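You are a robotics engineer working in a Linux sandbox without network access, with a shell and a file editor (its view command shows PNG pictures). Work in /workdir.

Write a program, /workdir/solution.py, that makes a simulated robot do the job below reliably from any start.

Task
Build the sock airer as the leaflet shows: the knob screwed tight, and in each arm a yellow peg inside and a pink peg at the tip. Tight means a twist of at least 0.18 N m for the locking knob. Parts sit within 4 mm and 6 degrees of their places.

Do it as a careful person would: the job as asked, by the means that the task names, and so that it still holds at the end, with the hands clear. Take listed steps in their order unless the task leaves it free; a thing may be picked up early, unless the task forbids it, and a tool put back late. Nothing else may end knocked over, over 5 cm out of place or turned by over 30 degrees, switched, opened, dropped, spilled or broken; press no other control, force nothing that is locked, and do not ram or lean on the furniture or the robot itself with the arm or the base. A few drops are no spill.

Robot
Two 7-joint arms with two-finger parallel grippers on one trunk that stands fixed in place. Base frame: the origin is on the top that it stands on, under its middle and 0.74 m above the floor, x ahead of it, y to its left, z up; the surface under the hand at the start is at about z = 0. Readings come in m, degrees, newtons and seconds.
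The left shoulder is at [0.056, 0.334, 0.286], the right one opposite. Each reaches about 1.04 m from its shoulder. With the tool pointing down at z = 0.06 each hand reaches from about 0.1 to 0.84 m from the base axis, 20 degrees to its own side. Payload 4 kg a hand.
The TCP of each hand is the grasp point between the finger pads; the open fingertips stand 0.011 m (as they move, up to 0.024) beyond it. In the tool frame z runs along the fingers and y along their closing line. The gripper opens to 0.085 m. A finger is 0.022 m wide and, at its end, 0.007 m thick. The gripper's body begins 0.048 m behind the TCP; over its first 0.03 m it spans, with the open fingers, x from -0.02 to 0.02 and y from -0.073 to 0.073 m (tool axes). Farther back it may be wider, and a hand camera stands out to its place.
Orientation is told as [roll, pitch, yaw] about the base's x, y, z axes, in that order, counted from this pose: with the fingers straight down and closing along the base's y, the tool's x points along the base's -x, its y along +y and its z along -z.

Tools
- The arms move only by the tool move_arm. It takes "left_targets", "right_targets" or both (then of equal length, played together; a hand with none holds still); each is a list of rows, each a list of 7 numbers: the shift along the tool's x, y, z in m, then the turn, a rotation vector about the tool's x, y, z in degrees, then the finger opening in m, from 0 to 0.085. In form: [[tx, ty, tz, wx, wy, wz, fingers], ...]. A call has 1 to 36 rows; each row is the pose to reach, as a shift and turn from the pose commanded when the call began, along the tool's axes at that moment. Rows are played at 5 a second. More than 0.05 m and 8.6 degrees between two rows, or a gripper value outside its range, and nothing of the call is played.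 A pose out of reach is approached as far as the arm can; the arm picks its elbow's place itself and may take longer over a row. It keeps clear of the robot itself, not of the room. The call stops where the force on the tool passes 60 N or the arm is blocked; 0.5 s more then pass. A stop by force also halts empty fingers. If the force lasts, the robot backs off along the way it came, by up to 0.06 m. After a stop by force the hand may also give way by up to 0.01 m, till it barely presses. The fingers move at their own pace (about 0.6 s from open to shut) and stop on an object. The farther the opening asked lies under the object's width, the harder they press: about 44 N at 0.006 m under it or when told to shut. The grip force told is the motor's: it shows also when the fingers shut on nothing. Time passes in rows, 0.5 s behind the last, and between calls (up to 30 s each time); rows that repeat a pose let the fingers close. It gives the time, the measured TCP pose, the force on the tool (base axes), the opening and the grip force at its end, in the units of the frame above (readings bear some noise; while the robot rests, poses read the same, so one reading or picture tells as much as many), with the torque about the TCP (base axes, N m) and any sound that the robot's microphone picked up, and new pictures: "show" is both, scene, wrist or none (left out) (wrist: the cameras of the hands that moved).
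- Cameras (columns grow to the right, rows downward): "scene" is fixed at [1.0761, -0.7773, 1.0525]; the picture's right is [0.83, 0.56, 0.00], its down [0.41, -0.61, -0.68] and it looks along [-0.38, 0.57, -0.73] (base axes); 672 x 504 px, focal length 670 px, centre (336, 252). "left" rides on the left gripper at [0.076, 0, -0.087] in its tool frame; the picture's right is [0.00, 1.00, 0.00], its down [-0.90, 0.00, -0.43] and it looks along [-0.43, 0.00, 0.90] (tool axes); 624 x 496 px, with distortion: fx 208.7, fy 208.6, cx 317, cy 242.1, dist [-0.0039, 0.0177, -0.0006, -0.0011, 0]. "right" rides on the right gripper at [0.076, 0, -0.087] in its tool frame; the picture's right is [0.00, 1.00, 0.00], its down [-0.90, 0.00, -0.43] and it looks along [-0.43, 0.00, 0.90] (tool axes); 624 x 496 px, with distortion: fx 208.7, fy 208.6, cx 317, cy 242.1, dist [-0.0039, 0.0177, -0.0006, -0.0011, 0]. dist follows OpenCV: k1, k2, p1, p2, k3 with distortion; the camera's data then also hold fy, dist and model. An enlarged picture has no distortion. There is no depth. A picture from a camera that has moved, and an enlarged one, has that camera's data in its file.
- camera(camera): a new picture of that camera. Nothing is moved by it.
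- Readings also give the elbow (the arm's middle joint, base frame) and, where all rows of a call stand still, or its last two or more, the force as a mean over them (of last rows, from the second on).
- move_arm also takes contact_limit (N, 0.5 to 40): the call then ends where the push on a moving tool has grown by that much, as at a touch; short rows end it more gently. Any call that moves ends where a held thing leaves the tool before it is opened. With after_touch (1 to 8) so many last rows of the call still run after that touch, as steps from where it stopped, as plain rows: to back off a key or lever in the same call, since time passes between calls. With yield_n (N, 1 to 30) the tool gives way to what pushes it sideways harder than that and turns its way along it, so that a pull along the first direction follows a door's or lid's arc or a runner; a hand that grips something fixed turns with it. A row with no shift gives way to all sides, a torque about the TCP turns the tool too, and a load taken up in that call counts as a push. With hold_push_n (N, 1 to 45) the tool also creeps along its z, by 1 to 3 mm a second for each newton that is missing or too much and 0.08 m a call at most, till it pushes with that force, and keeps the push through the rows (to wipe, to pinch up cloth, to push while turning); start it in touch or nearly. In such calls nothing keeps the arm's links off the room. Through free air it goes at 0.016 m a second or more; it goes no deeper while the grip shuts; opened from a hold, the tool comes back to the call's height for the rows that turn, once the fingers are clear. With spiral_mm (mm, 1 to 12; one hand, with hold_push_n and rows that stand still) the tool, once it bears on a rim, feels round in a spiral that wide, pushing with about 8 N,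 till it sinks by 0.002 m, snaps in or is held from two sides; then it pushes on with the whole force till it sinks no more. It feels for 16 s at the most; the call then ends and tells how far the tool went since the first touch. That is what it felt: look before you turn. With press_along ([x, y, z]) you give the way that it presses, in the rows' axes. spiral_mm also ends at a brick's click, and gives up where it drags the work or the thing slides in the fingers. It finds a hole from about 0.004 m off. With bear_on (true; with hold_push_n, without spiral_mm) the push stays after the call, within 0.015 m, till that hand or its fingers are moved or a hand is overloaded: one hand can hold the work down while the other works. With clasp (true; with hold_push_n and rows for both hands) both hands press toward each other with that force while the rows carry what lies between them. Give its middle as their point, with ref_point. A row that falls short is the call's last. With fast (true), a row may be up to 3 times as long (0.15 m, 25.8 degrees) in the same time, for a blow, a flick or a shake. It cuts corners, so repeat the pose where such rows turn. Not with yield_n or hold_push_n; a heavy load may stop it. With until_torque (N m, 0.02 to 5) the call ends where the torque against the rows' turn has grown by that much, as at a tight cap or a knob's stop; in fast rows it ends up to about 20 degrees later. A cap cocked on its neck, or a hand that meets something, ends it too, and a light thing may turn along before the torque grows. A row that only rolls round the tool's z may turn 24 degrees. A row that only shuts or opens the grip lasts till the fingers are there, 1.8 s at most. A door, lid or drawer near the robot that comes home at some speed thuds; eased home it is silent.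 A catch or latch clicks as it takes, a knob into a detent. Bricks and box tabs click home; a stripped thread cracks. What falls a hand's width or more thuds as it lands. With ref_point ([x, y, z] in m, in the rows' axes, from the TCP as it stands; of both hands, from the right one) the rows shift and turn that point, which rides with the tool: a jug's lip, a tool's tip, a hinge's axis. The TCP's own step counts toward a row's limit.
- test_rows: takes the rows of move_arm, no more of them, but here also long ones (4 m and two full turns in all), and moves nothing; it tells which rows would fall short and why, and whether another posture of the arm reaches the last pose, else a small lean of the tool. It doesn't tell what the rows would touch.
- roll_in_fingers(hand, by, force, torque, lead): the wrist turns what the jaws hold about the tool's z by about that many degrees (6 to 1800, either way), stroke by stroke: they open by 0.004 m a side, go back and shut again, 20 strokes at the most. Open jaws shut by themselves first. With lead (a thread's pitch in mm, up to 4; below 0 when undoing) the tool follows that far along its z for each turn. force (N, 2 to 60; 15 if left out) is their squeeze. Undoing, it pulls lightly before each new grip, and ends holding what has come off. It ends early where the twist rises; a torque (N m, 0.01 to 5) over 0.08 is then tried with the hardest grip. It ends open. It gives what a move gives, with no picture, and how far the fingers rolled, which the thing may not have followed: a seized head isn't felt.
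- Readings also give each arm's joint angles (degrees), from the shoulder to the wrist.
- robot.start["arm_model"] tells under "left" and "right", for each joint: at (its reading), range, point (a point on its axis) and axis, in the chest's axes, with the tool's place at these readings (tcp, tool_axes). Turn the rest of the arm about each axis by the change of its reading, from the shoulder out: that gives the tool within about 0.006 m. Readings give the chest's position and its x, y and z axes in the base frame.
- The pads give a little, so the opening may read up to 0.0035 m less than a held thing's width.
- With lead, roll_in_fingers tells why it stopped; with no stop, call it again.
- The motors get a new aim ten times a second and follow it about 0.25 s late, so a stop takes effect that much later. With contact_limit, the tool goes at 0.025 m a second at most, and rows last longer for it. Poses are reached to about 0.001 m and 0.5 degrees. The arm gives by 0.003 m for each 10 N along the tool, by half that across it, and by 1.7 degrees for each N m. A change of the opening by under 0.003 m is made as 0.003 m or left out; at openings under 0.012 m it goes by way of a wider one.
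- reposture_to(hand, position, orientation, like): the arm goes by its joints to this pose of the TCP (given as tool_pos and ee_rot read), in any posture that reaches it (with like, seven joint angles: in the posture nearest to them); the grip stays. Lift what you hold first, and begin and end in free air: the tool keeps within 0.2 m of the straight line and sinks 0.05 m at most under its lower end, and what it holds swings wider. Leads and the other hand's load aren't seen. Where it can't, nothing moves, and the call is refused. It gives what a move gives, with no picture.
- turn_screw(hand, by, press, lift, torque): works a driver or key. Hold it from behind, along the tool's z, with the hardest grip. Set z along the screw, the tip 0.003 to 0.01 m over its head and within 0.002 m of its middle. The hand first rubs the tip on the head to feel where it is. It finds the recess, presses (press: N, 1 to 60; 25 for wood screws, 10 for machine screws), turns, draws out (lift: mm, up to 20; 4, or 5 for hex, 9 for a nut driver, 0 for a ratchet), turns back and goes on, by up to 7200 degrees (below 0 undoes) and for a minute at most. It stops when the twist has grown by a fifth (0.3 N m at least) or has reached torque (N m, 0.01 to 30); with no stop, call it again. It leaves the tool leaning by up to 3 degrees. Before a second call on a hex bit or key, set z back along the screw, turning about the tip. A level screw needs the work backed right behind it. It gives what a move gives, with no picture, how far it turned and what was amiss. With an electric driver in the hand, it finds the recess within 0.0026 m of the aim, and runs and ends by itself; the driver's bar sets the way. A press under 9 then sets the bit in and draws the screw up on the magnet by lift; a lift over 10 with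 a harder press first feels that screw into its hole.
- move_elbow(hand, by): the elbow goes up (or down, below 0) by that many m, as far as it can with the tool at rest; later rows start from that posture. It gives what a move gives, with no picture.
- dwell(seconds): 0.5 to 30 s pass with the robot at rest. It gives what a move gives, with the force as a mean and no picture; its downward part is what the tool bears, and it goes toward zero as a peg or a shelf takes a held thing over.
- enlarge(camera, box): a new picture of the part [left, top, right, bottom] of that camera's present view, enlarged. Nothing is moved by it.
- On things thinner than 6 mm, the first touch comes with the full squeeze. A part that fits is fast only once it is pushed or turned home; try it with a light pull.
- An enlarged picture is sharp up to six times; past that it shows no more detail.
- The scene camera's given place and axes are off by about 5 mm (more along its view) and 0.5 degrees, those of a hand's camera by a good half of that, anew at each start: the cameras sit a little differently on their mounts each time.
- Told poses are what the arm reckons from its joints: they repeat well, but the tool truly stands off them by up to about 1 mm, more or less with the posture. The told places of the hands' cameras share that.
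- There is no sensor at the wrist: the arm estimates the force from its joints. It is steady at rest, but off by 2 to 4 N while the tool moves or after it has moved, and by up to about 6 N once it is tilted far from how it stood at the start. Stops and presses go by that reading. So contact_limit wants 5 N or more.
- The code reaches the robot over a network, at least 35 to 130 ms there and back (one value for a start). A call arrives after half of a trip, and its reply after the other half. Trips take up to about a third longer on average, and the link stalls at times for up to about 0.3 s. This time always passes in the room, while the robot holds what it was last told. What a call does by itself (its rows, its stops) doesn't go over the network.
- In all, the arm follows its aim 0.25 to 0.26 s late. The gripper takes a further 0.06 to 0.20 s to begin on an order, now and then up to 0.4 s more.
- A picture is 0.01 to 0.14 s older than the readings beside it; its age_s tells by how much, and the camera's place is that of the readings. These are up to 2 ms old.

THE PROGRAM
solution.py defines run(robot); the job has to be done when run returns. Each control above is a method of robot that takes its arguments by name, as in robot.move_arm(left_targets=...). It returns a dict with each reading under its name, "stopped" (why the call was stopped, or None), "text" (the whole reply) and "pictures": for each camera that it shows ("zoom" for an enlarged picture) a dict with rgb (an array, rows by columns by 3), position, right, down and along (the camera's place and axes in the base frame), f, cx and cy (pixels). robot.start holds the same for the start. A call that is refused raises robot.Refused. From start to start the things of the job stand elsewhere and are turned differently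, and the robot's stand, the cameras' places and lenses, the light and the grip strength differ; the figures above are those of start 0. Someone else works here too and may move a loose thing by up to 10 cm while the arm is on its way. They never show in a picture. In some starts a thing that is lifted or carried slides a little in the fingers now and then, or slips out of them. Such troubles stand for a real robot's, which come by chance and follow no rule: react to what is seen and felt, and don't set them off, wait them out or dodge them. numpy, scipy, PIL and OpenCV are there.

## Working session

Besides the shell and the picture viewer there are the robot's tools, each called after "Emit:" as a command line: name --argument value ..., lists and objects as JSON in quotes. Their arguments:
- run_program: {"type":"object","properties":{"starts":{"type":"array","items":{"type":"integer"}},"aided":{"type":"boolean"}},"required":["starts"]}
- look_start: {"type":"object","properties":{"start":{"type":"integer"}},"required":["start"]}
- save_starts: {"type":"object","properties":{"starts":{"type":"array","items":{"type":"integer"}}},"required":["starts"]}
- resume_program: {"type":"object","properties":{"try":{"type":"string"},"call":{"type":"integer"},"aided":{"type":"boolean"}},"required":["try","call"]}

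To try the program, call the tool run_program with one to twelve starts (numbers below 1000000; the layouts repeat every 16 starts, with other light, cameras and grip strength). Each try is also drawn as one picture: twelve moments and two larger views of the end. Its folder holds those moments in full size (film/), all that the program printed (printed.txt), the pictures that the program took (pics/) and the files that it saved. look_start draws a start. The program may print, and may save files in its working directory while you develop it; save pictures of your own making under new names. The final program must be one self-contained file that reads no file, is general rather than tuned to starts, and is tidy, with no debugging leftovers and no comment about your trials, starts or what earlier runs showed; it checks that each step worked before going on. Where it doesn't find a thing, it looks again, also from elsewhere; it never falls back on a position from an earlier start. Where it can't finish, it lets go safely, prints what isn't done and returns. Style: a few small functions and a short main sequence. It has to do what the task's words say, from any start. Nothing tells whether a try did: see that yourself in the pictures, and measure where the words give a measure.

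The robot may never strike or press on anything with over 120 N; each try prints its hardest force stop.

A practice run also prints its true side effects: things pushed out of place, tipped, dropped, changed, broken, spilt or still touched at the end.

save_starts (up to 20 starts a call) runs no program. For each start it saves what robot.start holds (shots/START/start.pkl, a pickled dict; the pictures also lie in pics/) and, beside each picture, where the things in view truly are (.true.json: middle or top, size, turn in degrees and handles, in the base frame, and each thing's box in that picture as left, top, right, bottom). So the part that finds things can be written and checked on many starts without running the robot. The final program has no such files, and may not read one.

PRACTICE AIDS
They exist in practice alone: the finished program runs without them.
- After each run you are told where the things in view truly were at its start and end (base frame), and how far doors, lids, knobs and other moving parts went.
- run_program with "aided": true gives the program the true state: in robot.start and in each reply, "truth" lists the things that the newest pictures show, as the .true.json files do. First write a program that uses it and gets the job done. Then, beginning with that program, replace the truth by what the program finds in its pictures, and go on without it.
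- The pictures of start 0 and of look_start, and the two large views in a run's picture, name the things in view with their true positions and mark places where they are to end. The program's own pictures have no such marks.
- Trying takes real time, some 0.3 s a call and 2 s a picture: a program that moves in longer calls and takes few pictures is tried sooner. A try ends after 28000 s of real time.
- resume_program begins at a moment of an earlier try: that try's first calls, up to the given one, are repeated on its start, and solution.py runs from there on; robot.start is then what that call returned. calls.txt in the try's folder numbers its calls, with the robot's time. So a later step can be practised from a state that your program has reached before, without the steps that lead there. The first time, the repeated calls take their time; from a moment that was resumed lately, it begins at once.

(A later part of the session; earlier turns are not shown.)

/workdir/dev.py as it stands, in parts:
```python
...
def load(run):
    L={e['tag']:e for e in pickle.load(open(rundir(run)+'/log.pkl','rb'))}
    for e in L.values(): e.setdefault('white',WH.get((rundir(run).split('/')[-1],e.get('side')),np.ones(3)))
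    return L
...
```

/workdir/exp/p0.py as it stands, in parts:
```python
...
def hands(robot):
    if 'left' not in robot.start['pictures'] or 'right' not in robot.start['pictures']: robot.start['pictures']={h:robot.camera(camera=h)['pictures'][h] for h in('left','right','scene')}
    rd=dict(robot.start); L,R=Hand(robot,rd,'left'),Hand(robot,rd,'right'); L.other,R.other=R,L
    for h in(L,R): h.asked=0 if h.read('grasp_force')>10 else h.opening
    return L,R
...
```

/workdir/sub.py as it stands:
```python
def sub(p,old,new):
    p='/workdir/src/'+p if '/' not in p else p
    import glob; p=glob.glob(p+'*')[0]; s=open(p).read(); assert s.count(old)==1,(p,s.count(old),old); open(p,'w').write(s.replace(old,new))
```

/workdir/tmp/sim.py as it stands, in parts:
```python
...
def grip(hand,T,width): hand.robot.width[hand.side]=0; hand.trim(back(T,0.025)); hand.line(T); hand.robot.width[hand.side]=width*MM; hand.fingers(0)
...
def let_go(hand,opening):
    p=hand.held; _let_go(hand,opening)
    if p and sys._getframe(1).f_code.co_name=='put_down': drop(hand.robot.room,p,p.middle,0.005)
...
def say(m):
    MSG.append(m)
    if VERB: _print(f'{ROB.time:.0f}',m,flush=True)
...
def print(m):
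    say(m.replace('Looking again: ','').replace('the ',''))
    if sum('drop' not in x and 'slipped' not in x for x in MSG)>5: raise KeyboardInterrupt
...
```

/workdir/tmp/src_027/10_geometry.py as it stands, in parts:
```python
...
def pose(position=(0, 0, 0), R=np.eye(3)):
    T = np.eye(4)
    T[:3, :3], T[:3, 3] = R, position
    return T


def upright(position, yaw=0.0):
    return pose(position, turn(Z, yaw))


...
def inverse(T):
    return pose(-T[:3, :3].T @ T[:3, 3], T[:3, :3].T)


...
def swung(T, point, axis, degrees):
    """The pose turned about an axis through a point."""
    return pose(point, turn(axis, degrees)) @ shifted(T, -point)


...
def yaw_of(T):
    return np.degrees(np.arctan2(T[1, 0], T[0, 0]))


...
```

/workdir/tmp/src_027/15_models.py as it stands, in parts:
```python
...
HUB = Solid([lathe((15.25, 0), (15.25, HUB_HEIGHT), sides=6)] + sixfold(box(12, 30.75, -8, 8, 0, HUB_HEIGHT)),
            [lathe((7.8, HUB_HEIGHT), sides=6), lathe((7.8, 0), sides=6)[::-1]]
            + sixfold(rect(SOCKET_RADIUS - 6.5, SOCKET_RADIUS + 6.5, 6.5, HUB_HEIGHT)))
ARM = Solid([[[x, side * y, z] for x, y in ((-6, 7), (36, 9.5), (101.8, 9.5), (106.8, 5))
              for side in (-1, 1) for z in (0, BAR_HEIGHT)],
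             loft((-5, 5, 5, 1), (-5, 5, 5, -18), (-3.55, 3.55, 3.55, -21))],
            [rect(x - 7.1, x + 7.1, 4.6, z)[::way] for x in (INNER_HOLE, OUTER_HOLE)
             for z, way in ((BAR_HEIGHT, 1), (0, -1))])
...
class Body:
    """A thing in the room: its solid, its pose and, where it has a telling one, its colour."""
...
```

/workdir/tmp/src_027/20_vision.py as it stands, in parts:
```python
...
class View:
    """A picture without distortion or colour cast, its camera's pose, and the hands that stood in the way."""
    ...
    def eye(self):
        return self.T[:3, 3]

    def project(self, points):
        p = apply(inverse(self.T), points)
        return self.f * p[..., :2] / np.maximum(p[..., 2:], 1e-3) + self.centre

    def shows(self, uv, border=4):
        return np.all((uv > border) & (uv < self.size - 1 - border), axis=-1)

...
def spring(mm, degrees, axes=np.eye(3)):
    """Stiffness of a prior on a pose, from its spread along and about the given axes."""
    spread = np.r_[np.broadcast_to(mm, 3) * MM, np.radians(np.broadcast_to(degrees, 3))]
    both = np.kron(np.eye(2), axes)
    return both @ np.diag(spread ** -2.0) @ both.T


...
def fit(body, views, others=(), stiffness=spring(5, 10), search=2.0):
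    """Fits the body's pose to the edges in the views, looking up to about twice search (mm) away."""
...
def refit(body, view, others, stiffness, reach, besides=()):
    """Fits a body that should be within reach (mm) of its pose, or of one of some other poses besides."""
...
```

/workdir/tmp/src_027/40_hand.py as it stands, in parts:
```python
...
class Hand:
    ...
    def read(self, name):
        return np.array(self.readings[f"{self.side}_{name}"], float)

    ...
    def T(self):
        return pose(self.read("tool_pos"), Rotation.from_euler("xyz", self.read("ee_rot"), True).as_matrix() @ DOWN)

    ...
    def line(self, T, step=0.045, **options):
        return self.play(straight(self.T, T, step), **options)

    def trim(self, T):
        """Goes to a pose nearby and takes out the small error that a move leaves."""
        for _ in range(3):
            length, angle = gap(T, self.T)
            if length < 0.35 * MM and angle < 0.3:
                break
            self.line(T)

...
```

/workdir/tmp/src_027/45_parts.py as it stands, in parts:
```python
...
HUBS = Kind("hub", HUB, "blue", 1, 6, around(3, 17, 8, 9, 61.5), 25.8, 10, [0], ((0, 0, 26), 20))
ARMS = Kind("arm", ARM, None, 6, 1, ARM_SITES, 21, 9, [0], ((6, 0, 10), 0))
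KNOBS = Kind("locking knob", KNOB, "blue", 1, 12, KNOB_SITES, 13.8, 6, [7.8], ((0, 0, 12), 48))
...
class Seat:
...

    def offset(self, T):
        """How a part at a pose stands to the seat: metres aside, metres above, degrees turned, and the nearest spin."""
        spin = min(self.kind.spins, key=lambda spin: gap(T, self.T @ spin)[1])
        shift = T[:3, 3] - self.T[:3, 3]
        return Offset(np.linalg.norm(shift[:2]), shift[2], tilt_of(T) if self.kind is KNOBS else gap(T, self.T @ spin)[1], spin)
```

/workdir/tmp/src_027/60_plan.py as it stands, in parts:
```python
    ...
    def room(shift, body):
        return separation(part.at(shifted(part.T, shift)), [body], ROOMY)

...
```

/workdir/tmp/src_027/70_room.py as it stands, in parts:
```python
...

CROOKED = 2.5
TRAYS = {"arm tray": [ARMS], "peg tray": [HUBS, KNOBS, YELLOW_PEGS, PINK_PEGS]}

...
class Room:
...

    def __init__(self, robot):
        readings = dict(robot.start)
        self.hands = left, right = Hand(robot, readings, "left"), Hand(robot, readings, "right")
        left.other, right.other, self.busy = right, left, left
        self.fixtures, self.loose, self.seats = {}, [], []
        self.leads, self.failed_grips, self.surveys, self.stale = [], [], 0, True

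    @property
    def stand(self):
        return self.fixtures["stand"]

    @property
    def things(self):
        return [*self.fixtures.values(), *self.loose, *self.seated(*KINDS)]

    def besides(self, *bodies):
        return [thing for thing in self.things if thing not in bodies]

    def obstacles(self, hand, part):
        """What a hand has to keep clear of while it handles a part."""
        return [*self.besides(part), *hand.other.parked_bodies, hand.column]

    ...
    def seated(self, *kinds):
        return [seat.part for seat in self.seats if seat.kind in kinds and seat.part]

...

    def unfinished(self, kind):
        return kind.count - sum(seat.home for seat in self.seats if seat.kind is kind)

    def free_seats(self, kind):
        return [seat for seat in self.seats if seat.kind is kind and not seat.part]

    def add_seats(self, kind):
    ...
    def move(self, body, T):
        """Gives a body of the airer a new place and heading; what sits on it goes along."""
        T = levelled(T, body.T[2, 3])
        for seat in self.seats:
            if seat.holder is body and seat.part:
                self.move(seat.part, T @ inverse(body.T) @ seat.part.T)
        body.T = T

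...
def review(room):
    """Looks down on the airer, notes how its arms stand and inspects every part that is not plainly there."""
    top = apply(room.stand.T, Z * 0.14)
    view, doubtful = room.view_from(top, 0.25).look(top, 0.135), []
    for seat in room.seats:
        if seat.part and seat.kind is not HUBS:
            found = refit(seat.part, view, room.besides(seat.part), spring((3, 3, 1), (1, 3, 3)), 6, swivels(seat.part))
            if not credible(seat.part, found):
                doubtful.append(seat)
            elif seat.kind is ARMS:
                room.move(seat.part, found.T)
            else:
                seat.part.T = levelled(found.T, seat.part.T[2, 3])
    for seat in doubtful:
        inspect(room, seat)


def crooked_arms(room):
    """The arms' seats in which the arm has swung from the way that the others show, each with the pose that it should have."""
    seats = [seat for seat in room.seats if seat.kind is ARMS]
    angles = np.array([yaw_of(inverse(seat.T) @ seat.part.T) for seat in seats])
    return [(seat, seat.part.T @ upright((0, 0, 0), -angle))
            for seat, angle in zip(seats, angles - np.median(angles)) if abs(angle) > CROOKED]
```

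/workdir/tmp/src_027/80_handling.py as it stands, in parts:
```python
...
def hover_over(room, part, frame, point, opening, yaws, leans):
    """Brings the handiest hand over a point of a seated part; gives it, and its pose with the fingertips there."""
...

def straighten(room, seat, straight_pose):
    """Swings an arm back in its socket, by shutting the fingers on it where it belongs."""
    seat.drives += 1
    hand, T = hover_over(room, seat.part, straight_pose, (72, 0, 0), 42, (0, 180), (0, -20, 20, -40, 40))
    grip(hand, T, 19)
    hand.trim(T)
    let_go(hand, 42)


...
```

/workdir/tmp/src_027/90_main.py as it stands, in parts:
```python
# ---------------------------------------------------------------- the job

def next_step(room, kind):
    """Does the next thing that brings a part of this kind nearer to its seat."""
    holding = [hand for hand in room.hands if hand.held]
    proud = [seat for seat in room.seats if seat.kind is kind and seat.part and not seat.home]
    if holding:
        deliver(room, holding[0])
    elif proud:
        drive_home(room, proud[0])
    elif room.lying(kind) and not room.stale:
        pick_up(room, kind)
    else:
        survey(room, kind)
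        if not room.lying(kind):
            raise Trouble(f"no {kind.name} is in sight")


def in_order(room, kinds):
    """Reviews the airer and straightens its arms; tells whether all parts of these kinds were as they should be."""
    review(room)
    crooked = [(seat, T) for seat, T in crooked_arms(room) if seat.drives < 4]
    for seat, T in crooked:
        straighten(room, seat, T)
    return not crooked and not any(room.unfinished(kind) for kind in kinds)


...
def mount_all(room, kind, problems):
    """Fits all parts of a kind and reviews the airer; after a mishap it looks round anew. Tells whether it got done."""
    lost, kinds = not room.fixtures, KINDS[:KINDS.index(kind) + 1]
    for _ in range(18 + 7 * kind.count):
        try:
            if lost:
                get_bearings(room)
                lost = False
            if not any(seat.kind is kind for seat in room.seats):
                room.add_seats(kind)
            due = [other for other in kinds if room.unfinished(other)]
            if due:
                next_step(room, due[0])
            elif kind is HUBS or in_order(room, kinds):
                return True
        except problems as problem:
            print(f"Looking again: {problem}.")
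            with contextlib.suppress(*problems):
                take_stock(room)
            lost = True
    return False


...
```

```bash
cd /workdir; ls runs/027_start134 runs/027_start134/film | head -50; ls runs/027_start134/pics | wc -l; ls runs/027_start134/pics | head -5; grep -n -i -E "roll_in|torque" runs/027_start134/calls.txt | cut -c1-260; head -3 runs/027_start134/calls.txt | cut -c1-200; cat exp/dbg.py | head -100
```

```text
runs/027_start134:
calls.txt
film
film.png
pics
printed.txt
solution.py

runs/027_start134/film:
00_0s.png
01_48s.png
02_81s.png
03_120s.png
04_172s.png
05_217s.png
06_300s.png
07_370s.png
08_649s.png
09_887s.png
10_985s.png
11_1105s.png
338
000_left.json
000_left.png
000_right.json
000_right.png
000_scene.json
308:308 454.0 s roll_in_fingers
309:309 513.3 s roll_in_fingers
310:310 579.4 s roll_in_fingers
1 6.3 s move_arm
2 8.3 s reposture_to
3 13.8 s move_arm
import pickle,time,sys
np.set_printoptions(precision=2,suppress=True,linewidth=200)
LOG=[]; OUT=open('trace.txt','w'); CLOCK=[0,time.time()]
_print=print
def say(*a): _print(f'{CLOCK[0]:6.1f}/{time.time()-CLOCK[1]:4.0f}',*a,file=OUT,flush=True)
def show6(x): return np.round(x*[1e3,1e3,1e3,57.3,57.3,57.3],1)
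NAMES={id(v):k for k,v in dict(STAND=STAND,HEXAGON=HEXAGON,STUD=STUD,HUB=HUB,ARM=ARM,KNOB=KNOB,PEG=PEG,PEG_TRAY=PEG_TRAY,ARM_TRAY=ARM_TRAY,LEAFLET=LEAFLET,COLUMN=COLUMN,UPPER_ARM=UPPER_ARM,FOREARM=FOREARM).items()}
def pack(bodies): return [(NAMES[id(b.solid)],b.T.copy(),b.colour) for b in bodies if id(b.solid) in NAMES]
def where(T): return f"p={np.round(T[:3,3]*1e3,1)} yaw={yaw_of(T):.1f} tilt={tilt_of(T):.1f}"
def caller(n=2):
    f=sys._getframe(n); names=[]
    while f and len(names)<2:
        if f.f_code.co_name not in('inner','best_fit','refit','<genexpr>','<listcomp>','<lambda>','line','play') and not f.f_code.co_name.startswith('_'): names.append(f.f_code.co_name)
        f=f.f_back
    return '<'.join(names)
_call=Hand.call; NCALL=[0]
def _call2(self,control,**k):
    r=_call(self,control,**k); CLOCK[0]=r.get('time',CLOCK[0]); NCALL[0]+=1
    if control!='enlarge':
        rows=k.get(self.side+'_targets',[])
        say(f"   c{NCALL[0]} {self.side[0]} {control if not rows else len(rows)} {caller()} p={np.round(self.T[:3,3]*1e3,1)} F={self.read('wrist_force')} op={self.read('opening')*1e3:.1f}",self.read('joint angles').round() if len(rows)>5 or not rows else '',(r['stopped'] or '')[:130],*[l[:200] for l in r['text'].split('\n') if l.split(':')[0] not in r and 'mean' not in l and 'stopped' not in l][:2])
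    return r
Hand.call=_call2
_look=Hand.look
def _look2(self,point=None,radius=1.0):
    v=_look(self,point,radius); p=dict(self.readings['pictures']['zoom']); p['rgb']=cv2.imencode('.jpg',p['rgb'],[1,93,cv2.IMWRITE_JPEG_SAMPLING_FACTOR,cv2.IMWRITE_JPEG_SAMPLING_FACTOR_444])[1]
    v.entry=dict(tag=f'v{len(LOG)}',why=caller(),pic=p,mount=self.mount,white=self.white,side=self.side,hands=[(x.T,x.opening*MM) for x in (self,self.other)],point=point,things=pack(ROOM[0].things),bodies=[],fits=[]); LOG.append(v.entry)
    tr=self.readings.get('truth'); v.entry['truth']=tr
    if tr and point is not None and v.entry['why'].startswith(('inspect','measure_loose')):
        try:
            things=tr if isinstance(tr,list) else tr['things']; t=min(things,key=lambda t:np.linalg.norm(np.array(t['centre'])-point))
            say('  truth',t['name'],t['centre'],t['yaw'],t['tilt'],t['foot_top_z'])
        except Exception as x: say('  truth?',repr(x),str(tr)[:200])
    return v
Hand.look=_look2
DEPTH=[0]
def _wrap(name):
    fn=globals()[name]
    def inner(body,*a,**k):
        DEPTH[0]+=1; t=time.time()
        try: f=fn(body,*a,**k)
        finally: DEPTH[0]-=1
        if not DEPTH[0]:
            views=[x for y in a for x in (y if isinstance(y,list) else [y]) if isinstance(x,View)]
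            e=views[0].entry; e['bodies']+=pack([body.at(f.T)]); e['fits'].append((body.T.copy(),f.score,f.seen))
            say(f" fit {e['tag']} {caller()} {body.colour or ''}{NAMES[id(body.solid)]} {where(f.T)} score={f.score:.2f} seen={f.seen:.0f} cov={f.covered:.2f} d={show6(difference(f.T,body.T))} {time.time()-t:.1f}s")
        return f
    globals()[name]=inner
for _n in('fit','best_fit','refit'):
    if _n in globals(): _wrap(_n)
_identify=identify
def identify(kind,view,rough,others,likely=None):
    DEPTH[0]+=1; t=time.time()
    try: f=_identify(kind,view,rough,others,likely)
    finally: DEPTH[0]-=1
    e=view.entry; e['bodies']+=pack([Part(kind,f.T)]); e['fits'].append((rough,f.score,f.seen)); e['likely']=likely
    say(f" idn {e['tag']} {caller()} {kind.name} {where(f.T)} score={f.score:.2f} seen={f.seen:.0f} cov={f.covered:.2f}", '' if likely is None else f'd={show6(difference(f.T,likely))}',f"{time.time()-t:.1f}s")
    return f
def _step(name,owner=None):
    fn=getattr(owner,name) if owner else globals()[name]
    def inner(*a,**k):
        if not owner: say('>>',name,*[x.side if isinstance(x,Hand) else x.name if isinstance(x,Kind) else x.kind.name if isinstance(x,Seat) else '' for x in a])
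        t=time.time(); r=fn(*a,**k)
        if owner: say('  plan',name,r and {k:(round(float(v),3) if isinstance(v,float) else v.side if isinstance(v,Hand) else (v.family,v.width) if isinstance(v,Grasp) else np.round(v.T[:3,3]*1e3) if isinstance(v,(Seat,Body)) else v if isinstance(v,int) else '') for k,v in r._asdict().items() if k not in('away','spin','place')},f'{time.time()-t:.1f}s')
        elif name in('enter','screw','push','withdraw'): say('<<',name,r)
        elif name=='inspect': say('<< inspect home',a[1].home)
        return r
    setattr(owner,name,inner) if owner else globals().__setitem__(name,inner)
for _n in 'survey pick_up pass_over put_down enter push withdraw screw insert leave_in_seat drive_home straighten review inspect follow_stand take_stock explore'.split(): _step(_n)
for _n in ('pickup','handover'): _step(_n,Planner)
TROUBLES=[]
def print(*a):
    say('!!',*a); TROUBLES.append(f"{CLOCK[0]:.0f}:"+' '.join(map(str,a)).replace('Looking again: ','').replace('the ','')); save()
    if len(TROUBLES)>MAXT: raise KeyboardInterrupt
MAXT=8
_run=run
def run(robot):
    import traceback
    try: _run(robot)
    except KeyboardInterrupt: pass
    except Exception: say(traceback.format_exc()); _print(traceback.format_exc()[-600:])
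    finally:
        save(); _print(' | '.join(TROUBLES),f'real {time.time()-CLOCK[1]:.0f}s')
ROOM=[None]; _init=Room.__init__
def _init2(self,robot): _init(self,robot); ROOM[0]=self
Room.__init__=_init2
def save():
    room=ROOM[0]; pickle.dump(LOG,open('log.pkl','wb'))
    pickle.dump(dict(things=pack(room.things),mounts=[h.mount for h in room.hands],start={k:v for k,v in room.hands[0].robot.start.items() if k!='truth'}),open('room.pkl','wb'))
```

View /workdir/runs/027_start134/film.png

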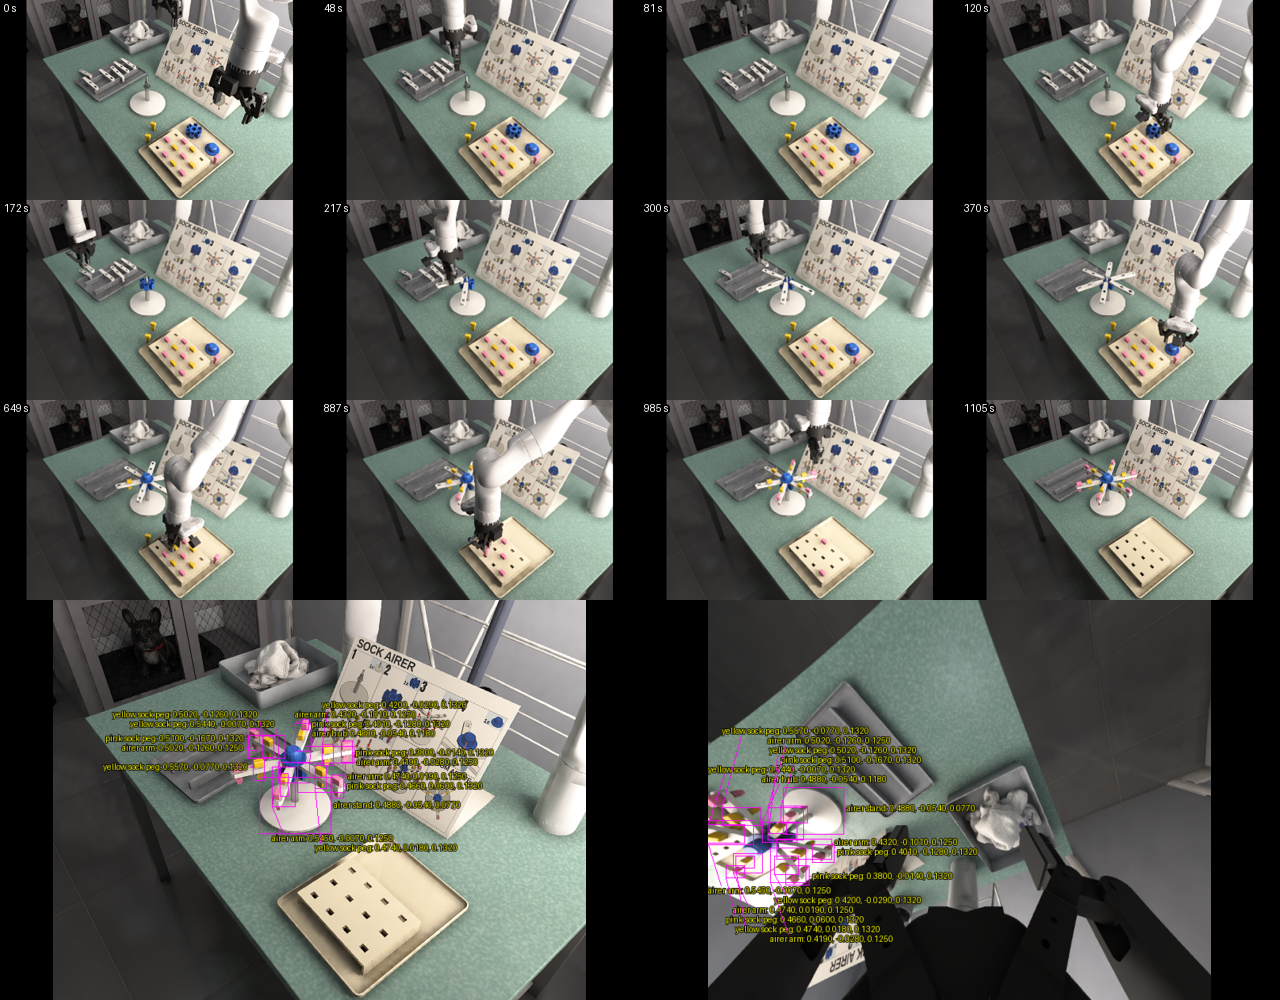

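```bash
cd /workdir && cat > tmp/t41.py <<'E'
import pickle,glob,numpy as np,sys
for d in sorted(glob.glob('runs/02[0-9]_start*')):
    try: L=pickle.load(open(d+'/log.pkl','rb'))
    except Exception: continue
    out=[]; st=None; hx=None
    for e in L:
        tr=e.get('truth')
        if not tr: continue
        th=tr if isinstance(tr,list) else tr['things']
        s=[t for t in th if t['name']=='airer stand']; h=[t for t in th if t['name']=='airer hub']
        if s: st=s[0]['yaw']
        if h and st is not None and abs(h[0]['centre'][2]-0.118)<0.002:
            v=(h[0]['yaw']-st+30)%60-30
            n=sum(n=='ARM' and T[2,3]>0.12 for n,T,c in e['things']); k=sum(n=='KNOB' and T[2,3]>0.12 for n,T,c in e['things']); p=sum(n=='PEG' and T[2,3]>0.12 for n,T,c in e['things'])
            if not out or out[-1][1]!=v: out.append((f'a{n}k{k}p{p}',v))
    print(d[5:],' '.join(f'{a}:{v:.0f}' for a,v in out[:3]),'..',' '.join(f'{a}:{v:.0f}' for a,v in out[3:][-2:]),'range',min([v for a,v in out],default=0),max([v for a,v in out],default=0))
E
python3 tmp/t41.py; cat runs/027_start134/pics/020_*.json | head -30; ls runs/027_start134/pics | sed -n 10,16p
```

```text
020_start52 a0k0p0:17 a0k0p0:0 a0k0p0:1 .. a6k1p8:4 a6k1p9:2 range 0.0 17.0
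020_start55 a0k0p0:-1 a0k0p0:0 a6k0p0:2 .. a6k1p8:0 a6k1p11:1 range -1.0 2.0
020_start58 a0k0p0:9 a0k0p0:0 a1k0p0:-1 .. a6k1p0:-1 a6k1p5:0 range -1.0 9.0
020_start62 a0k0p0:0 a3k0p0:-1 a3k0p0:0 .. a6k1p1:0 a6k1p2:-1 range -1.0 1.0
023_start67 a0k0p0:0 ..  range 0.0 0.0
023_start72 a0k0p0:16 a0k0p0:0 a2k0p0:-1 .. a5k0p0:-1 a6k0p0:0 range -1.0 16.0
023_start77 a0k0p0:0 a3k0p0:1 a3k0p0:0 .. a4k0p0:1 a5k0p0:0 range 0.0 1.0
024_start83 a0k0p0:12 a0k0p0:0 a3k0p0:1 .. a5k0p0:0 a6k1p2:-1 range -1.0 12.0
024_start88 a0k0p0:16 a0k0p0:0 a1k0p0:-1 .. a6k0p0:2 a6k1p3:3 range -1.0 16.0
024_start91 a0k0p0:-7 a0k0p0:0 a3k0p0:-1 .. a3k0p0:0 a6k1p12:1 range -7.0 1.0
024_start93 a0k0p0:0 a4k0p0:1 a4k0p0:0 .. a6k1p0:-2 a6k1p5:-1 range -2.0 1.0
025_start101 a0k0p0:-6 a0k0p0:0 a1k0p0:-1 .. a5k0p0:0 a6k1p8:1 range -6.0 1.0
025_start102 a0k0p0:-17 a0k0p0:0 a5k0p0:-1 .. a6k1p0:0 a6k1p12:-1 range -17.0 0.0
025_start104 a0k0p0:16 a0k0p0:0 a2k0p0:-1 .. a2k0p0:0 range -1.0 16.0
025_start105 a0k0p0:16 a0k0p0:-1 a1k0p0:0 .. a6k1p5:0 a6k1p7:1 range -1.0 16.0
025_start106 a0k0p0:9 a0k0p0:0 a2k0p0:-4 .. a5k0p0:0 a6k1p11:1 range -4.0 9.0
025_start108 a0k0p0:-23 a0k0p0:0 a3k0p0:2 .. a6k1p8:0 a6k1p10:-1 range -23.0 2.0
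025_start96 a0k0p0:23 a0k0p0:-1 a1k0p0:0 .. a6k1p0:-1 a6k1p7:0 range -4.0 23.0
025_start98 a0k0p0:27 a0k0p0:0 a2k0p0:1 .. a6k1p10:0 a6k1p11:-1 range -1.0 27.0
026_start101 a0k0p0:-6 a0k0p0:0 a4k0p0:3 .. a6k1p11:1 a6k1p12:0 range -6.0 3.0
026_start110 a0k0p0:-1 a2k0p0:2 a2k0p0:4 .. a3k0p0:1 a5k0p0:2 range -1.0 4.0
026_start111 a0k0p0:8 a0k0p0:0 a2k0p0:1 .. a3k0p0:0 range 0.0 8.0
026_start117 a0k0p0:-6 a0k0p0:0 a1k0p0:-2 .. a1k0p0:-1 a2k0p0:0 range -6.0 0.0
{"position": [0.4721, -0.0428, 0.4704], "right": [0.5727, -0.8198, -0.0025], "down": [-0.8198, -0.5727, 0.0082], "along": [-0.0081, -0.0027, -1.0], "f": 214.4, "cx": 314.8, "cy": 242.4, "age_s": 0.107}008_zoom.png
010_zoom.json
010_zoom.png
016_zoom.json
016_zoom.png
018_zoom.json
018_zoom.png
```

```bash
cd /workdir && cat > tmp/t42.py <<'E'
exec(open('/workdir/dev.py').read())
d='runs/027_start134'; times={int(l.split()[0]):float(l.split()[1]) for l in open(d+'/calls.txt')}
c=np.array([0.488,-0.054,0.])
for f in sorted(glob.glob(d+'/pics/*zoom.png')):
    n=int(f.split('/')[-1][:3]); p=json.load(open(f[:-4]+'.json'))
    if not 130<times[n]<800 and times[n]<1080: continue
    p['rgb']=cv2.imread(f)[:,:,::-1]; v=View(p,np.eye(4),np.ones(3),[])
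    top=c+Z*0.13
    if not v.shows(v.project(top),-150) or np.linalg.norm(v.eye-top)>0.4: continue
    out=[]
    hubs=[fit(Body(HUB,upright(c+Z*0.1046,y),'blue'),[v],(),spring((3,3,.5),(.3,.3,6)),2.) for y in(-13,-16,-19)]; h=max(hubs,key=lambda f:f.score)
    if h.score>0.5: out.append(f'hub {yaw_of(h.T):.1f}({h.score:.2f})')
    for k in range(6):
        fs=[refit(Body(ARM,upright(c+Z*0.1306,y+60*k)@pose((0.02275,0,0))),v,(),spring((3,3,1),(1,3,3)),4) for y in(-13,-16,-19)]; a=max(fs,key=lambda f:f.evidence)
        if a.score>0.6 and a.seen>100: out.append(f'{yaw_of(a.T)%60-60:.1f}')
    if out: print(n,times[n],*out,flush=True)
E
timeout 550 python3 tmp/t42.py
```

```text
108 179.9 hub -13.1(0.68)
112 184.3 hub -13.1(0.77)
127 198.5 hub -13.8(0.53)
141 215.1 -13.1
144 218.2 -13.6
161 233.8 -13.6
175 249.7 -13.3
178 252.0 -12.9
226 300.7 -13.5 -14.5
227 300.7 -13.4 -14.2 -13.5
242 315.6 -13.3
245 317.8 -12.4 -13.3
262 338.7 -13.5 -13.0
275 353.1 -13.3
278 354.7 -14.4
298 384.6 -14.5 -14.9
299 384.7 -14.8 -14.7 -14.9
313 581.2 -13.7 -14.6
316 592.5 -14.1 -13.9 -13.8
318 596.2 -14.3 -13.9 -14.6 -14.0 -14.2 -14.0
336 619.8 -14.8 -13.7 -13.5 -13.2
344 626.7 -14.7 -12.9 -14.9
353 639.1 -19.5 -19.5 -19.1
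357 645.4 -20.1 -20.0 -19.9 -20.2 -20.0
411 704.1 -20.5 -19.5 -19.6
412 704.8 -20.1 -19.0 -19.7
431 721.9 -19.4Traceback (most recent call last):
  File "/workdir/tmp/t42.py", line 6, in <module>
    if not 130<times[n]<800 and times[n]<1080: continue
               ~~~~~^^^
KeyError: 766
```

```bash
cd /workdir && sed -n 330,360p runs/027_start134/calls.txt | tr '\n' ';'; python3 - <<'E'
import cv2,numpy as np,glob,json
fs=[f for f in sorted(glob.glob('/workdir/runs/027_start134/pics/*zoom.png')) if 319<=int(f.split('/')[-1][:3])<=358]
ims=[]
for f in fs:
    im=cv2.resize(cv2.imread(f),(400,318)); cv2.putText(im,f.split('/')[-1][:3],(4,20),0,.7,(0,0,255),2); ims.append(im); j=json.load(open(f[:-4]+'.json')); print(f[-12:],j['position'],j['along'])
while len(ims)%4: ims.append(ims[0]*0)
cv2.imwrite('/workdir/tmp/a.png',np.vstack([np.hstack(ims[i:i+4]) for i in range(0,len(ims),4)]))
E
```

```text
330 608.5 s enlarge;331 615.7 s move_arm;332 615.7 s enlarge;333 616.0 s enlarge;334 617.1 s move_arm;335 619.0 s move_arm;336 619.8 s move_arm;337 620.5 s move_arm;338 621.3 s move_arm;339 622.9 s move_arm;340 623.7 s move_arm;341 624.4 s move_arm;342 625.2 s move_arm;343 626.0 s move_arm;344 626.7 s move_arm;345 627.5 s move_arm;346 628.3 s move_arm;347 629.0 s move_arm;348 629.8 s move_arm;349 630.0 s enlarge;350 631.4 s move_arm;351 632.3 s move_arm;352 632.4 s enlarge;353 639.1 s move_arm;354 641.0 s reposture_to;355 644.2 s move_arm;356 644.3 s enlarge;357 645.4 s move_arm;358 646.2 s move_arm;359 647.0 s move_arm;360 648.5 s move_arm;321_zoom.png [0.5133, 0.3321, 0.1822] [-0.3717, -0.2201, -0.902]
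333_zoom.png [0.5094, 0.3359, 0.2224] [-0.3586, -0.2395, -0.9022]
335_zoom.png [0.479, -0.0977, 0.2972] [0.0916, 0.4178, -0.9039]
336_zoom.png [0.4791, -0.0977, 0.2972] [0.0914, 0.4177, -0.904]
344_zoom.png [0.4707, -0.1287, 0.2675] [0.1003, 0.4201, -0.9019]
353_zoom.png [0.5319, -0.1183, 0.3216] [-0.247, 0.3621, -0.8988]
357_zoom.png [0.5304, -0.0796, 0.385] [-0.3699, 0.2181, -0.9031]
```

View /workdir/tmp/a.png

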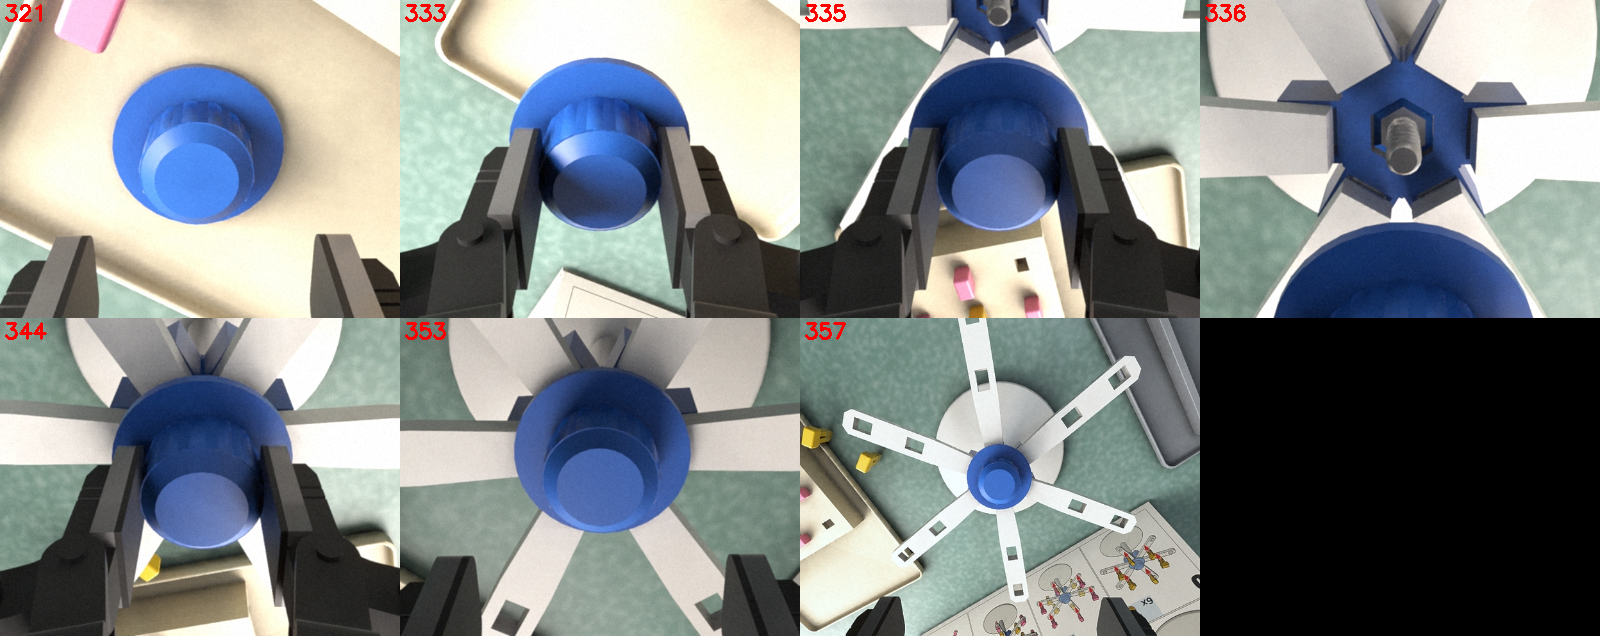

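```bash
cd /workdir && cat > tmp/e.py <<'E'
from sub import sub
sub('45','''    def offset(self, T):
        """How a part at a pose''','''    @property
    def swing(self):
        """By how many degrees its part stands turned in the seat."""
        return yaw_of(inverse(self.T @ self.offset(self.part.T).spin) @ self.part.T)

    def offset(self, T):
        """How a part at a pose''')
sub('70','''CROOKED = 2.5
''','')
sub('70','''    def unfinished(self, kind):
        return kind.count - sum(seat.home for seat in self.seats if seat.kind is kind)

    def free_seats(self, kind):
        return [seat for seat in self.seats if seat.kind is kind and not seat.part]
''','''    def seats_for(self, *kinds):
        return [seat for seat in self.seats if seat.kind in kinds]

    def unfinished(self, kind):
        return kind.count - sum(seat.home for seat in self.seats_for(kind))

    def free_seats(self, kind):
        return [seat for seat in self.seats_for(kind) if not seat.part]
''')
sub('70','''[seat.part for seat in self.seats if seat.kind in kinds and seat.part]''','''[seat.part for seat in self.seats_for(*kinds) if seat.part]''')
sub('70','notes how its arms stand and inspects','notes how its hub and arms stand and inspects')
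s=open('src/70_room.py').read(); i=s.index('\n\ndef crooked_arms')
s=s[:i]+'''    hub, = room.seated(HUBS)
    hub.T = hub.T @ upright((0, 0, 0), np.median([seat.swing for seat in room.seats_for(ARMS)]))
'''
open('src/70_room.py','w').write(s)
sub('80','''def straighten(room, seat, straight_pose):
    """Swings an arm back in its socket, by shutting the fingers on it where it belongs."""
    seat.drives += 1
    hand, T = hover_over(room, seat.part, straight_pose, (72, 0, 0), 42, (0, 180), (0, -20, 20, -40, 40))
    grip(hand, T, 19)
    hand.trim(T)
    let_go(hand, 42)
''','''def straighten(room, seat):
    """Turns the hub back on its hexagon, or an arm in its socket, by shutting the fingers on an arm where it belongs.

    A knob that is already on has to be tightened again after that.
    """
    seat.drives += 1
    arm = seat.part if seat.kind is ARMS else room.seated(ARMS)[seat.drives]
    motion = swung(np.eye(4), seat.part.T[:3, 3], Z, -seat.swing)
    hand, T = hover_over(room, arm, motion @ arm.T, (72, 0, 0), 50, (0, 180), (0, -20, 20, -40, 40))
    for knob_seat in room.seats_for(KNOBS):
        knob_seat.home = False
    grip(hand, T, 19)
    hand.trim(T)
    let_go(hand, 50)
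    room.move(seat.part, motion @ seat.part.T)
''')
sub('90','''# ---------------------------------------------------------------- the job
''','''# ---------------------------------------------------------------- the job

CROOKED = 2.5  # degrees

''')
sub('90','''[seat for seat in room.seats if seat.kind is kind and seat.part and not seat.home]''','''[seat for seat in room.seats_for(kind) if seat.part and not seat.home]''')
sub('90','''straightens its arms; tells''','''straightens its hub and arms; tells''')
sub('90','''    crooked = [(seat, T) for seat, T in crooked_arms(room) if seat.drives < 4]
    for seat, T in crooked:
        straighten(room, seat, T)
''','''    crooked = [seat for seat in room.seats_for(HUBS, ARMS) if abs(seat.swing) > CROOKED and seat.drives < 4]
    for seat in crooked:
        straighten(room, seat)
''')
sub('90','''if not any(seat.kind is kind for seat in room.seats):''','''if not room.seats_for(kind):''')
E
python3 tmp/e.py; tail -12 src/70_room.py; head -8 src/90_main.py; head -5 src/70_room.py
cat > exp/twist.py <<'E'
_in_order=in_order; DONE=set()
def state(room,label):
    tr=room.hands[0].readings.get('truth'); th=(tr if isinstance(tr,list) else tr['things']) if tr else []
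    say('STATE',label,'model',np.round([s.swing for s in room.seats_for(HUBS,ARMS)],1),'stand',round(yaw_of(room.stand.T)%60,1),'truth',[(t['name'][6:],t['yaw']%60) for t in th if t['name'].startswith('airer')])
_review=review
def review(room): _review(room); state(room,'review')
def in_order(room,kinds):
    if len(kinds) not in DONE and len(kinds)!=4:
        DONE.add(len(kinds)); review(room)
        if abs(room.seats[0].swing)<2.5:
            a={2:7,3:-7,5:-7}[len(kinds)]; arm=room.seated(ARMS)[3]; c=room.stand.T[:3,3]; say('TWIST',a)
            hand,T=hover_over(room,arm,arm.T,(72,0,0),50,(0,180),(0,-20,20,-40,40)); grip(hand,T,19)
            for k in range(1,8): hand.line(swung(T,c,Z,a*k/7)); say('  moment',hand.read('moment'))
            let_go(hand,50)
        room.seats[0].drives=0
    return _in_order(room,kinds)
E
timeout 300 python3 tmp/sim.py 0 1 39 2>&1 | tail -3; python3 build.py exp/dbg.py exp/twist.py
```

```text
        if seat.part and seat.kind is not HUBS:
            found = refit(seat.part, view, room.besides(seat.part), spring((3, 3, 1), (1, 3, 3)), 6, swivels(seat.part))
            if not credible(seat.part, found):
                doubtful.append(seat)
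            elif seat.kind is ARMS:
                room.move(seat.part, found.T)
            else:
                seat.part.T = levelled(found.T, seat.part.T[2, 3])
    for seat in doubtful:
        inspect(room, seat)
    hub, = room.seated(HUBS)
    hub.T = hub.T @ upright((0, 0, 0), np.median([seat.swing for seat in room.seats_for(ARMS)]))
# ---------------------------------------------------------------- the job

CROOKED = 2.5  # degrees


def next_step(room, kind):
    """Does the next thing that brings a part of this kind nearer to its seat."""
    holding = [hand for hand in room.hands if hand.held]
# ---------------------------------------------------------------- what stands where

TRAYS = {"arm tray": [ARMS], "peg tray": [HUBS, KNOBS, YELLOW_PEGS, PINK_PEGS]}


39 1 410s/29s reposes 8 The airer is built. {}
2291 lines
```

Emit:
run_program --starts '[134,136,137,138]' --aided true

```text
start 134: the program ran to its end; ended at 1608 s after 1119 calls; force stops 0; side effects: none; picture: runs/028_start134/film.png
truly, at the start (base frame, m): airer stand middle [0.488, -0.054, 0.077], turned -13.0 degrees; airer hub middle [0.445, 0.195, 0.017], turned 90.0 degrees; airer arm middle [0.638, -0.302, 0.023], turned 96.0 degrees; yellow sock peg middle [0.613, 0.119, 0.024], turned 126.0 degrees; pink sock peg middle [0.615, 0.223, 0.029], turned 90.0 degrees; airer arm middle [0.617, -0.404, 0.008], turned -85.0 degrees; yellow sock peg middle [0.615, 0.267, 0.029], turned 90.0 degrees; pink sock peg middle [0.615, 0.311, 0.029], turned 90.0 degrees; airer arm middle [0.547, -0.312, 0.023], turned 96.0 degrees; yellow sock peg middle [0.57, 0.223, 0.029], turned 90.0 degrees; pink sock peg middle [0.57, 0.179, 0.029], turned 90.0 degrees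; airer arm middle [0.495, -0.298, 0.023], turned -90.0 degrees; yellow sock peg middle [0.57, 0.311, 0.029], turned 90.0 degrees; pink sock peg middle [0.57, 0.267, 0.029], turned 90.0 degrees; airer arm middle [0.456, -0.322, 0.023], turned 96.0 degrees; yellow sock peg middle [0.561, 0.084, 0.024], turned 119.0 degrees
truly, at the end (base frame, m): airer stand middle [0.484, -0.047, 0.077], turned -25.0 degrees; airer hub middle [0.484, -0.047, 0.118], turned -25.0 degrees; airer arm middle [0.552, -0.074, 0.125], turned -20.0 degrees; yellow sock peg middle [0.542, -0.003, 0.133], turned 39.0 degrees; pink sock peg middle [0.467, 0.067, 0.132], turned 100.0 degrees; airer arm middle [0.427, -0.092, 0.125], turned -140.0 degrees; yellow sock peg middle [0.417, -0.02, 0.132], turned 161.0 degrees; pink sock peg middle [0.591, -0.088, 0.132], turned -20.0 degrees; airer arm middle [0.474, 0.026, 0.125], turned 100.0 degrees; yellow sock peg middle [0.427, -0.092, 0.132], turned -142.0 degrees; pink sock peg middle [0.377, -0.005, 0.132], turned 160.0 degrees; airer arm middle [0.495, -0.119, 0.125], turned -80.0 degrees; yellow sock peg middle [0.474, 0.025, 0.132], turned -81.0 degrees; pink sock peg middle [0.503, -0.16, 0.132], turned 99.0 degrees; airer arm middle [0.416, -0.02, 0.125], turned 160.0 degrees; yellow sock peg middle [0.552, -0.074, 0.132], turned 158.0 degrees
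1608:The airer is built. real 2004s

start 136: the program ran to its end; ended at 1589 s after 1099 calls; force stops 0; side effects: none; picture: runs/028_start136/film.png
truly, at the start (base frame, m): airer stand middle [0.441, -0.004, 0.077], turned -121.0 degrees; airer hub middle [0.212, 0.134, 0.017], turned 135.0 degrees; airer arm middle [0.72, -0.163, 0.01], turned 45.0 degrees; yellow sock peg middle [0.374, 0.162, 0.024], turned 153.0 degrees; pink sock peg middle [0.312, 0.274, 0.029], turned 135.0 degrees; airer arm middle [0.622, -0.123, 0.01], turned -116.0 degrees; yellow sock peg middle [0.281, 0.306, 0.029], turned 135.0 degrees; pink sock peg middle [0.25, 0.337, 0.029], turned 135.0 degrees; airer arm middle [0.694, -0.231, 0.023], turned 136.0 degrees; yellow sock peg middle [0.281, 0.243, 0.029], turned 135.0 degrees; pink sock peg middle [0.338, 0.188, 0.028], turned -140.0 degrees; airer arm middle [0.643, -0.241, 0.023], turned 135.0 degrees; yellow sock peg middle [0.187, 0.32, 0.028], turned -79.0 degrees; pink sock peg middle [0.25, 0.274, 0.029], turned 135.0 degrees; airer arm middle [0.61, -0.273, 0.023], turned 135.0 degrees; yellow sock peg middle [0.303, 0.084, 0.024], turned 87.0 degrees
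truly, at the end (base frame, m): airer stand middle [0.439, 0.0, 0.077], turned -123.0 degrees; airer hub middle [0.439, 0.0, 0.118], turned 56.0 degrees; airer arm middle [0.366, 0.007, 0.125], turned 175.0 degrees; yellow sock peg middle [0.471, -0.065, 0.132], turned -64.0 degrees; pink sock peg middle [0.5, 0.098, 0.132], turned 58.0 degrees; airer arm middle [0.398, -0.061, 0.126], turned -123.0 degrees; yellow sock peg middle [0.367, 0.007, 0.133], turned 174.0 degrees; pink sock peg middle [0.325, 0.01, 0.132], turned 175.0 degrees; airer arm middle [0.472, -0.066, 0.125], turned -63.0 degrees; yellow sock peg middle [0.512, -0.005, 0.132], turned -4.0 degrees; pink sock peg middle [0.376, -0.095, 0.132], turned -124.0 degrees; airer arm middle [0.404, 0.065, 0.125], turned 119.0 degrees; yellow sock peg middle [0.405, 0.065, 0.132], turned 118.0 degrees; pink sock peg middle [0.554, -0.008, 0.132], turned -4.0 degrees; airer arm middle [0.513, -0.005, 0.125], turned -4.0 degrees; yellow sock peg middle [0.478, 0.062, 0.132], turned 58.0 degrees
392:fingers did not get part. | 455:part slipped out of fingers. | 1325:part slipped out of fingers. | 1589:The airer is built. real 1955s

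start 137: the program ran to its end; ended at 1877 s after 1281 calls; force stops 0; side effects: none; picture: runs/028_start137/film.png
truly, at the start (base frame, m): airer stand middle [0.449, 0.061, 0.077], turned -61.0 degrees; airer hub middle [0.212, 0.134, 0.017], turned 135.0 degrees; airer arm middle [0.736, -0.125, 0.023], turned 138.0 degrees; yellow sock peg middle [0.383, 0.198, 0.024], turned 97.0 degrees; pink sock peg middle [0.312, 0.274, 0.029], turned 135.0 degrees; airer arm middle [0.705, -0.159, 0.023], turned 138.0 degrees; yellow sock peg middle [0.281, 0.306, 0.029], turned 135.0 degrees; pink sock peg middle [0.218, 0.389, 0.024], turned 21.0 degrees; airer arm middle [0.679, -0.199, 0.023], turned 151.0 degrees; yellow sock peg middle [0.281, 0.243, 0.029], turned 135.0 degrees; pink sock peg middle [0.32, 0.169, 0.028], turned 153.0 degrees; airer arm middle [0.644, -0.228, 0.023], turned 138.0 degrees; yellow sock peg middle [0.183, 0.405, 0.024], turned 9.0 degrees; pink sock peg middle [0.25, 0.274, 0.029], turned 135.0 degrees; airer arm middle [0.614, -0.262, 0.023], turned 138.0 degrees; yellow sock peg middle [0.28, 0.18, 0.029], turned 135.0 degrees
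truly, at the end (base frame, m): airer stand middle [0.446, 0.055, 0.077], turned -61.0 degrees; airer hub middle [0.446, 0.055, 0.118], turned 179.0 degrees; airer arm middle [0.484, 0.117, 0.125], turned 58.0 degrees; yellow sock peg middle [0.409, -0.008, 0.132], turned -120.0 degrees; pink sock peg middle [0.506, 0.153, 0.132], turned 58.0 degrees; airer arm middle [0.409, -0.008, 0.125], turned -120.0 degrees; yellow sock peg middle [0.484, 0.117, 0.132], turned 58.0 degrees; pink sock peg middle [0.39, 0.156, 0.132], turned -61.0 degrees; airer arm middle [0.372, 0.057, 0.125], turned 178.0 degrees; yellow sock peg middle [0.373, 0.057, 0.132], turned 177.0 degrees; pink sock peg middle [0.388, -0.044, 0.132], turned 59.0 degrees; airer arm middle [0.483, -0.008, 0.125], turned -59.0 degrees; yellow sock peg middle [0.41, 0.119, 0.132], turned -59.0 degrees; pink sock peg middle [0.331, 0.059, 0.132], turned 178.0 degrees; airer arm middle [0.519, 0.054, 0.125], turned 0.0 degrees; yellow sock peg middle [0.518, 0.054, 0.133], turned -2.0 degrees
1877:The airer is built. real 2377s

start 138: the program ran to its end; ended at 1622 s after 979 calls; force stops 0; side effects: none; picture: runs/028_start138/film.png
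truly, at the start (base frame, m): airer stand middle [0.506, -0.084, 0.077], turned 21.0 degrees; airer hub middle [0.445, 0.195, 0.017], turned 90.0 degrees; airer arm middle [0.639, -0.352, 0.023], turned 99.0 degrees; yellow sock peg middle [0.615, 0.179, 0.029], turned 90.0 degrees; pink sock peg middle [0.615, 0.223, 0.029], turned 90.0 degrees; airer arm middle [0.594, -0.359, 0.023], turned 99.0 degrees; yellow sock peg middle [0.615, 0.267, 0.029], turned 90.0 degrees; pink sock peg middle [0.615, 0.311, 0.029], turned 90.0 degrees; airer arm middle [0.52, -0.299, 0.02], turned -171.0 degrees; yellow sock peg middle [0.57, 0.223, 0.029], turned 90.0 degrees; pink sock peg middle [0.567, 0.088, 0.024], turned 124.0 degrees; airer arm middle [0.503, -0.374, 0.023], turned 99.0 degrees; yellow sock peg middle [0.57, 0.311, 0.029], turned 90.0 degrees; pink sock peg middle [0.57, 0.267, 0.029], turned 90.0 degrees; airer arm middle [0.457, -0.382, 0.023], turned 99.0 degrees; yellow sock peg middle [0.525, 0.179, 0.029], turned 90.0 degrees
truly, at the end (base frame, m): airer stand middle [0.505, -0.081, 0.077], turned 4.0 degrees; airer hub middle [0.505, -0.081, 0.118], turned 4.0 degrees; airer arm middle [0.536, -0.014, 0.125], turned 65.0 degrees; yellow sock peg middle [0.578, -0.076, 0.132], turned 4.0 degrees; pink sock peg middle [0.615, 0.223, 0.029], turned 90.0 degrees; airer arm middle [0.546, -0.141, 0.126], turned -55.0 degrees; yellow sock peg middle [0.432, -0.086, 0.132], turned -176.0 degrees; pink sock peg middle [0.615, 0.311, 0.029], turned 90.0 degrees; airer arm middle [0.432, -0.086, 0.125], turned -176.0 degrees; yellow sock peg middle [0.536, -0.015, 0.133], turned -115.0 degrees; pink sock peg middle [0.567, 0.088, 0.024], turned 124.0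 degrees; airer arm middle [0.463, -0.02, 0.125], turned 124.0 degrees; yellow sock peg middle [0.473, -0.146, 0.132], turned 64.0 degrees; pink sock peg middle [0.57, 0.267, 0.029], turned 90.0 degrees; airer arm middle [0.578, -0.076, 0.125], turned 4.0 degrees; yellow sock peg middle [0.546, -0.141, 0.132], turned -55.0 degrees
203:part slipped out of fingers. | 1446:no hand gets at arm. | 1466:no hand gets at arm. | 1495:no hand gets at arm. | 1519:no hand gets at arm. | 1544:no hand gets at arm. | 1572:no hand gets at arm. | 1596:no hand gets at arm. | 1622:no hand gets at arm. real 1826s
```

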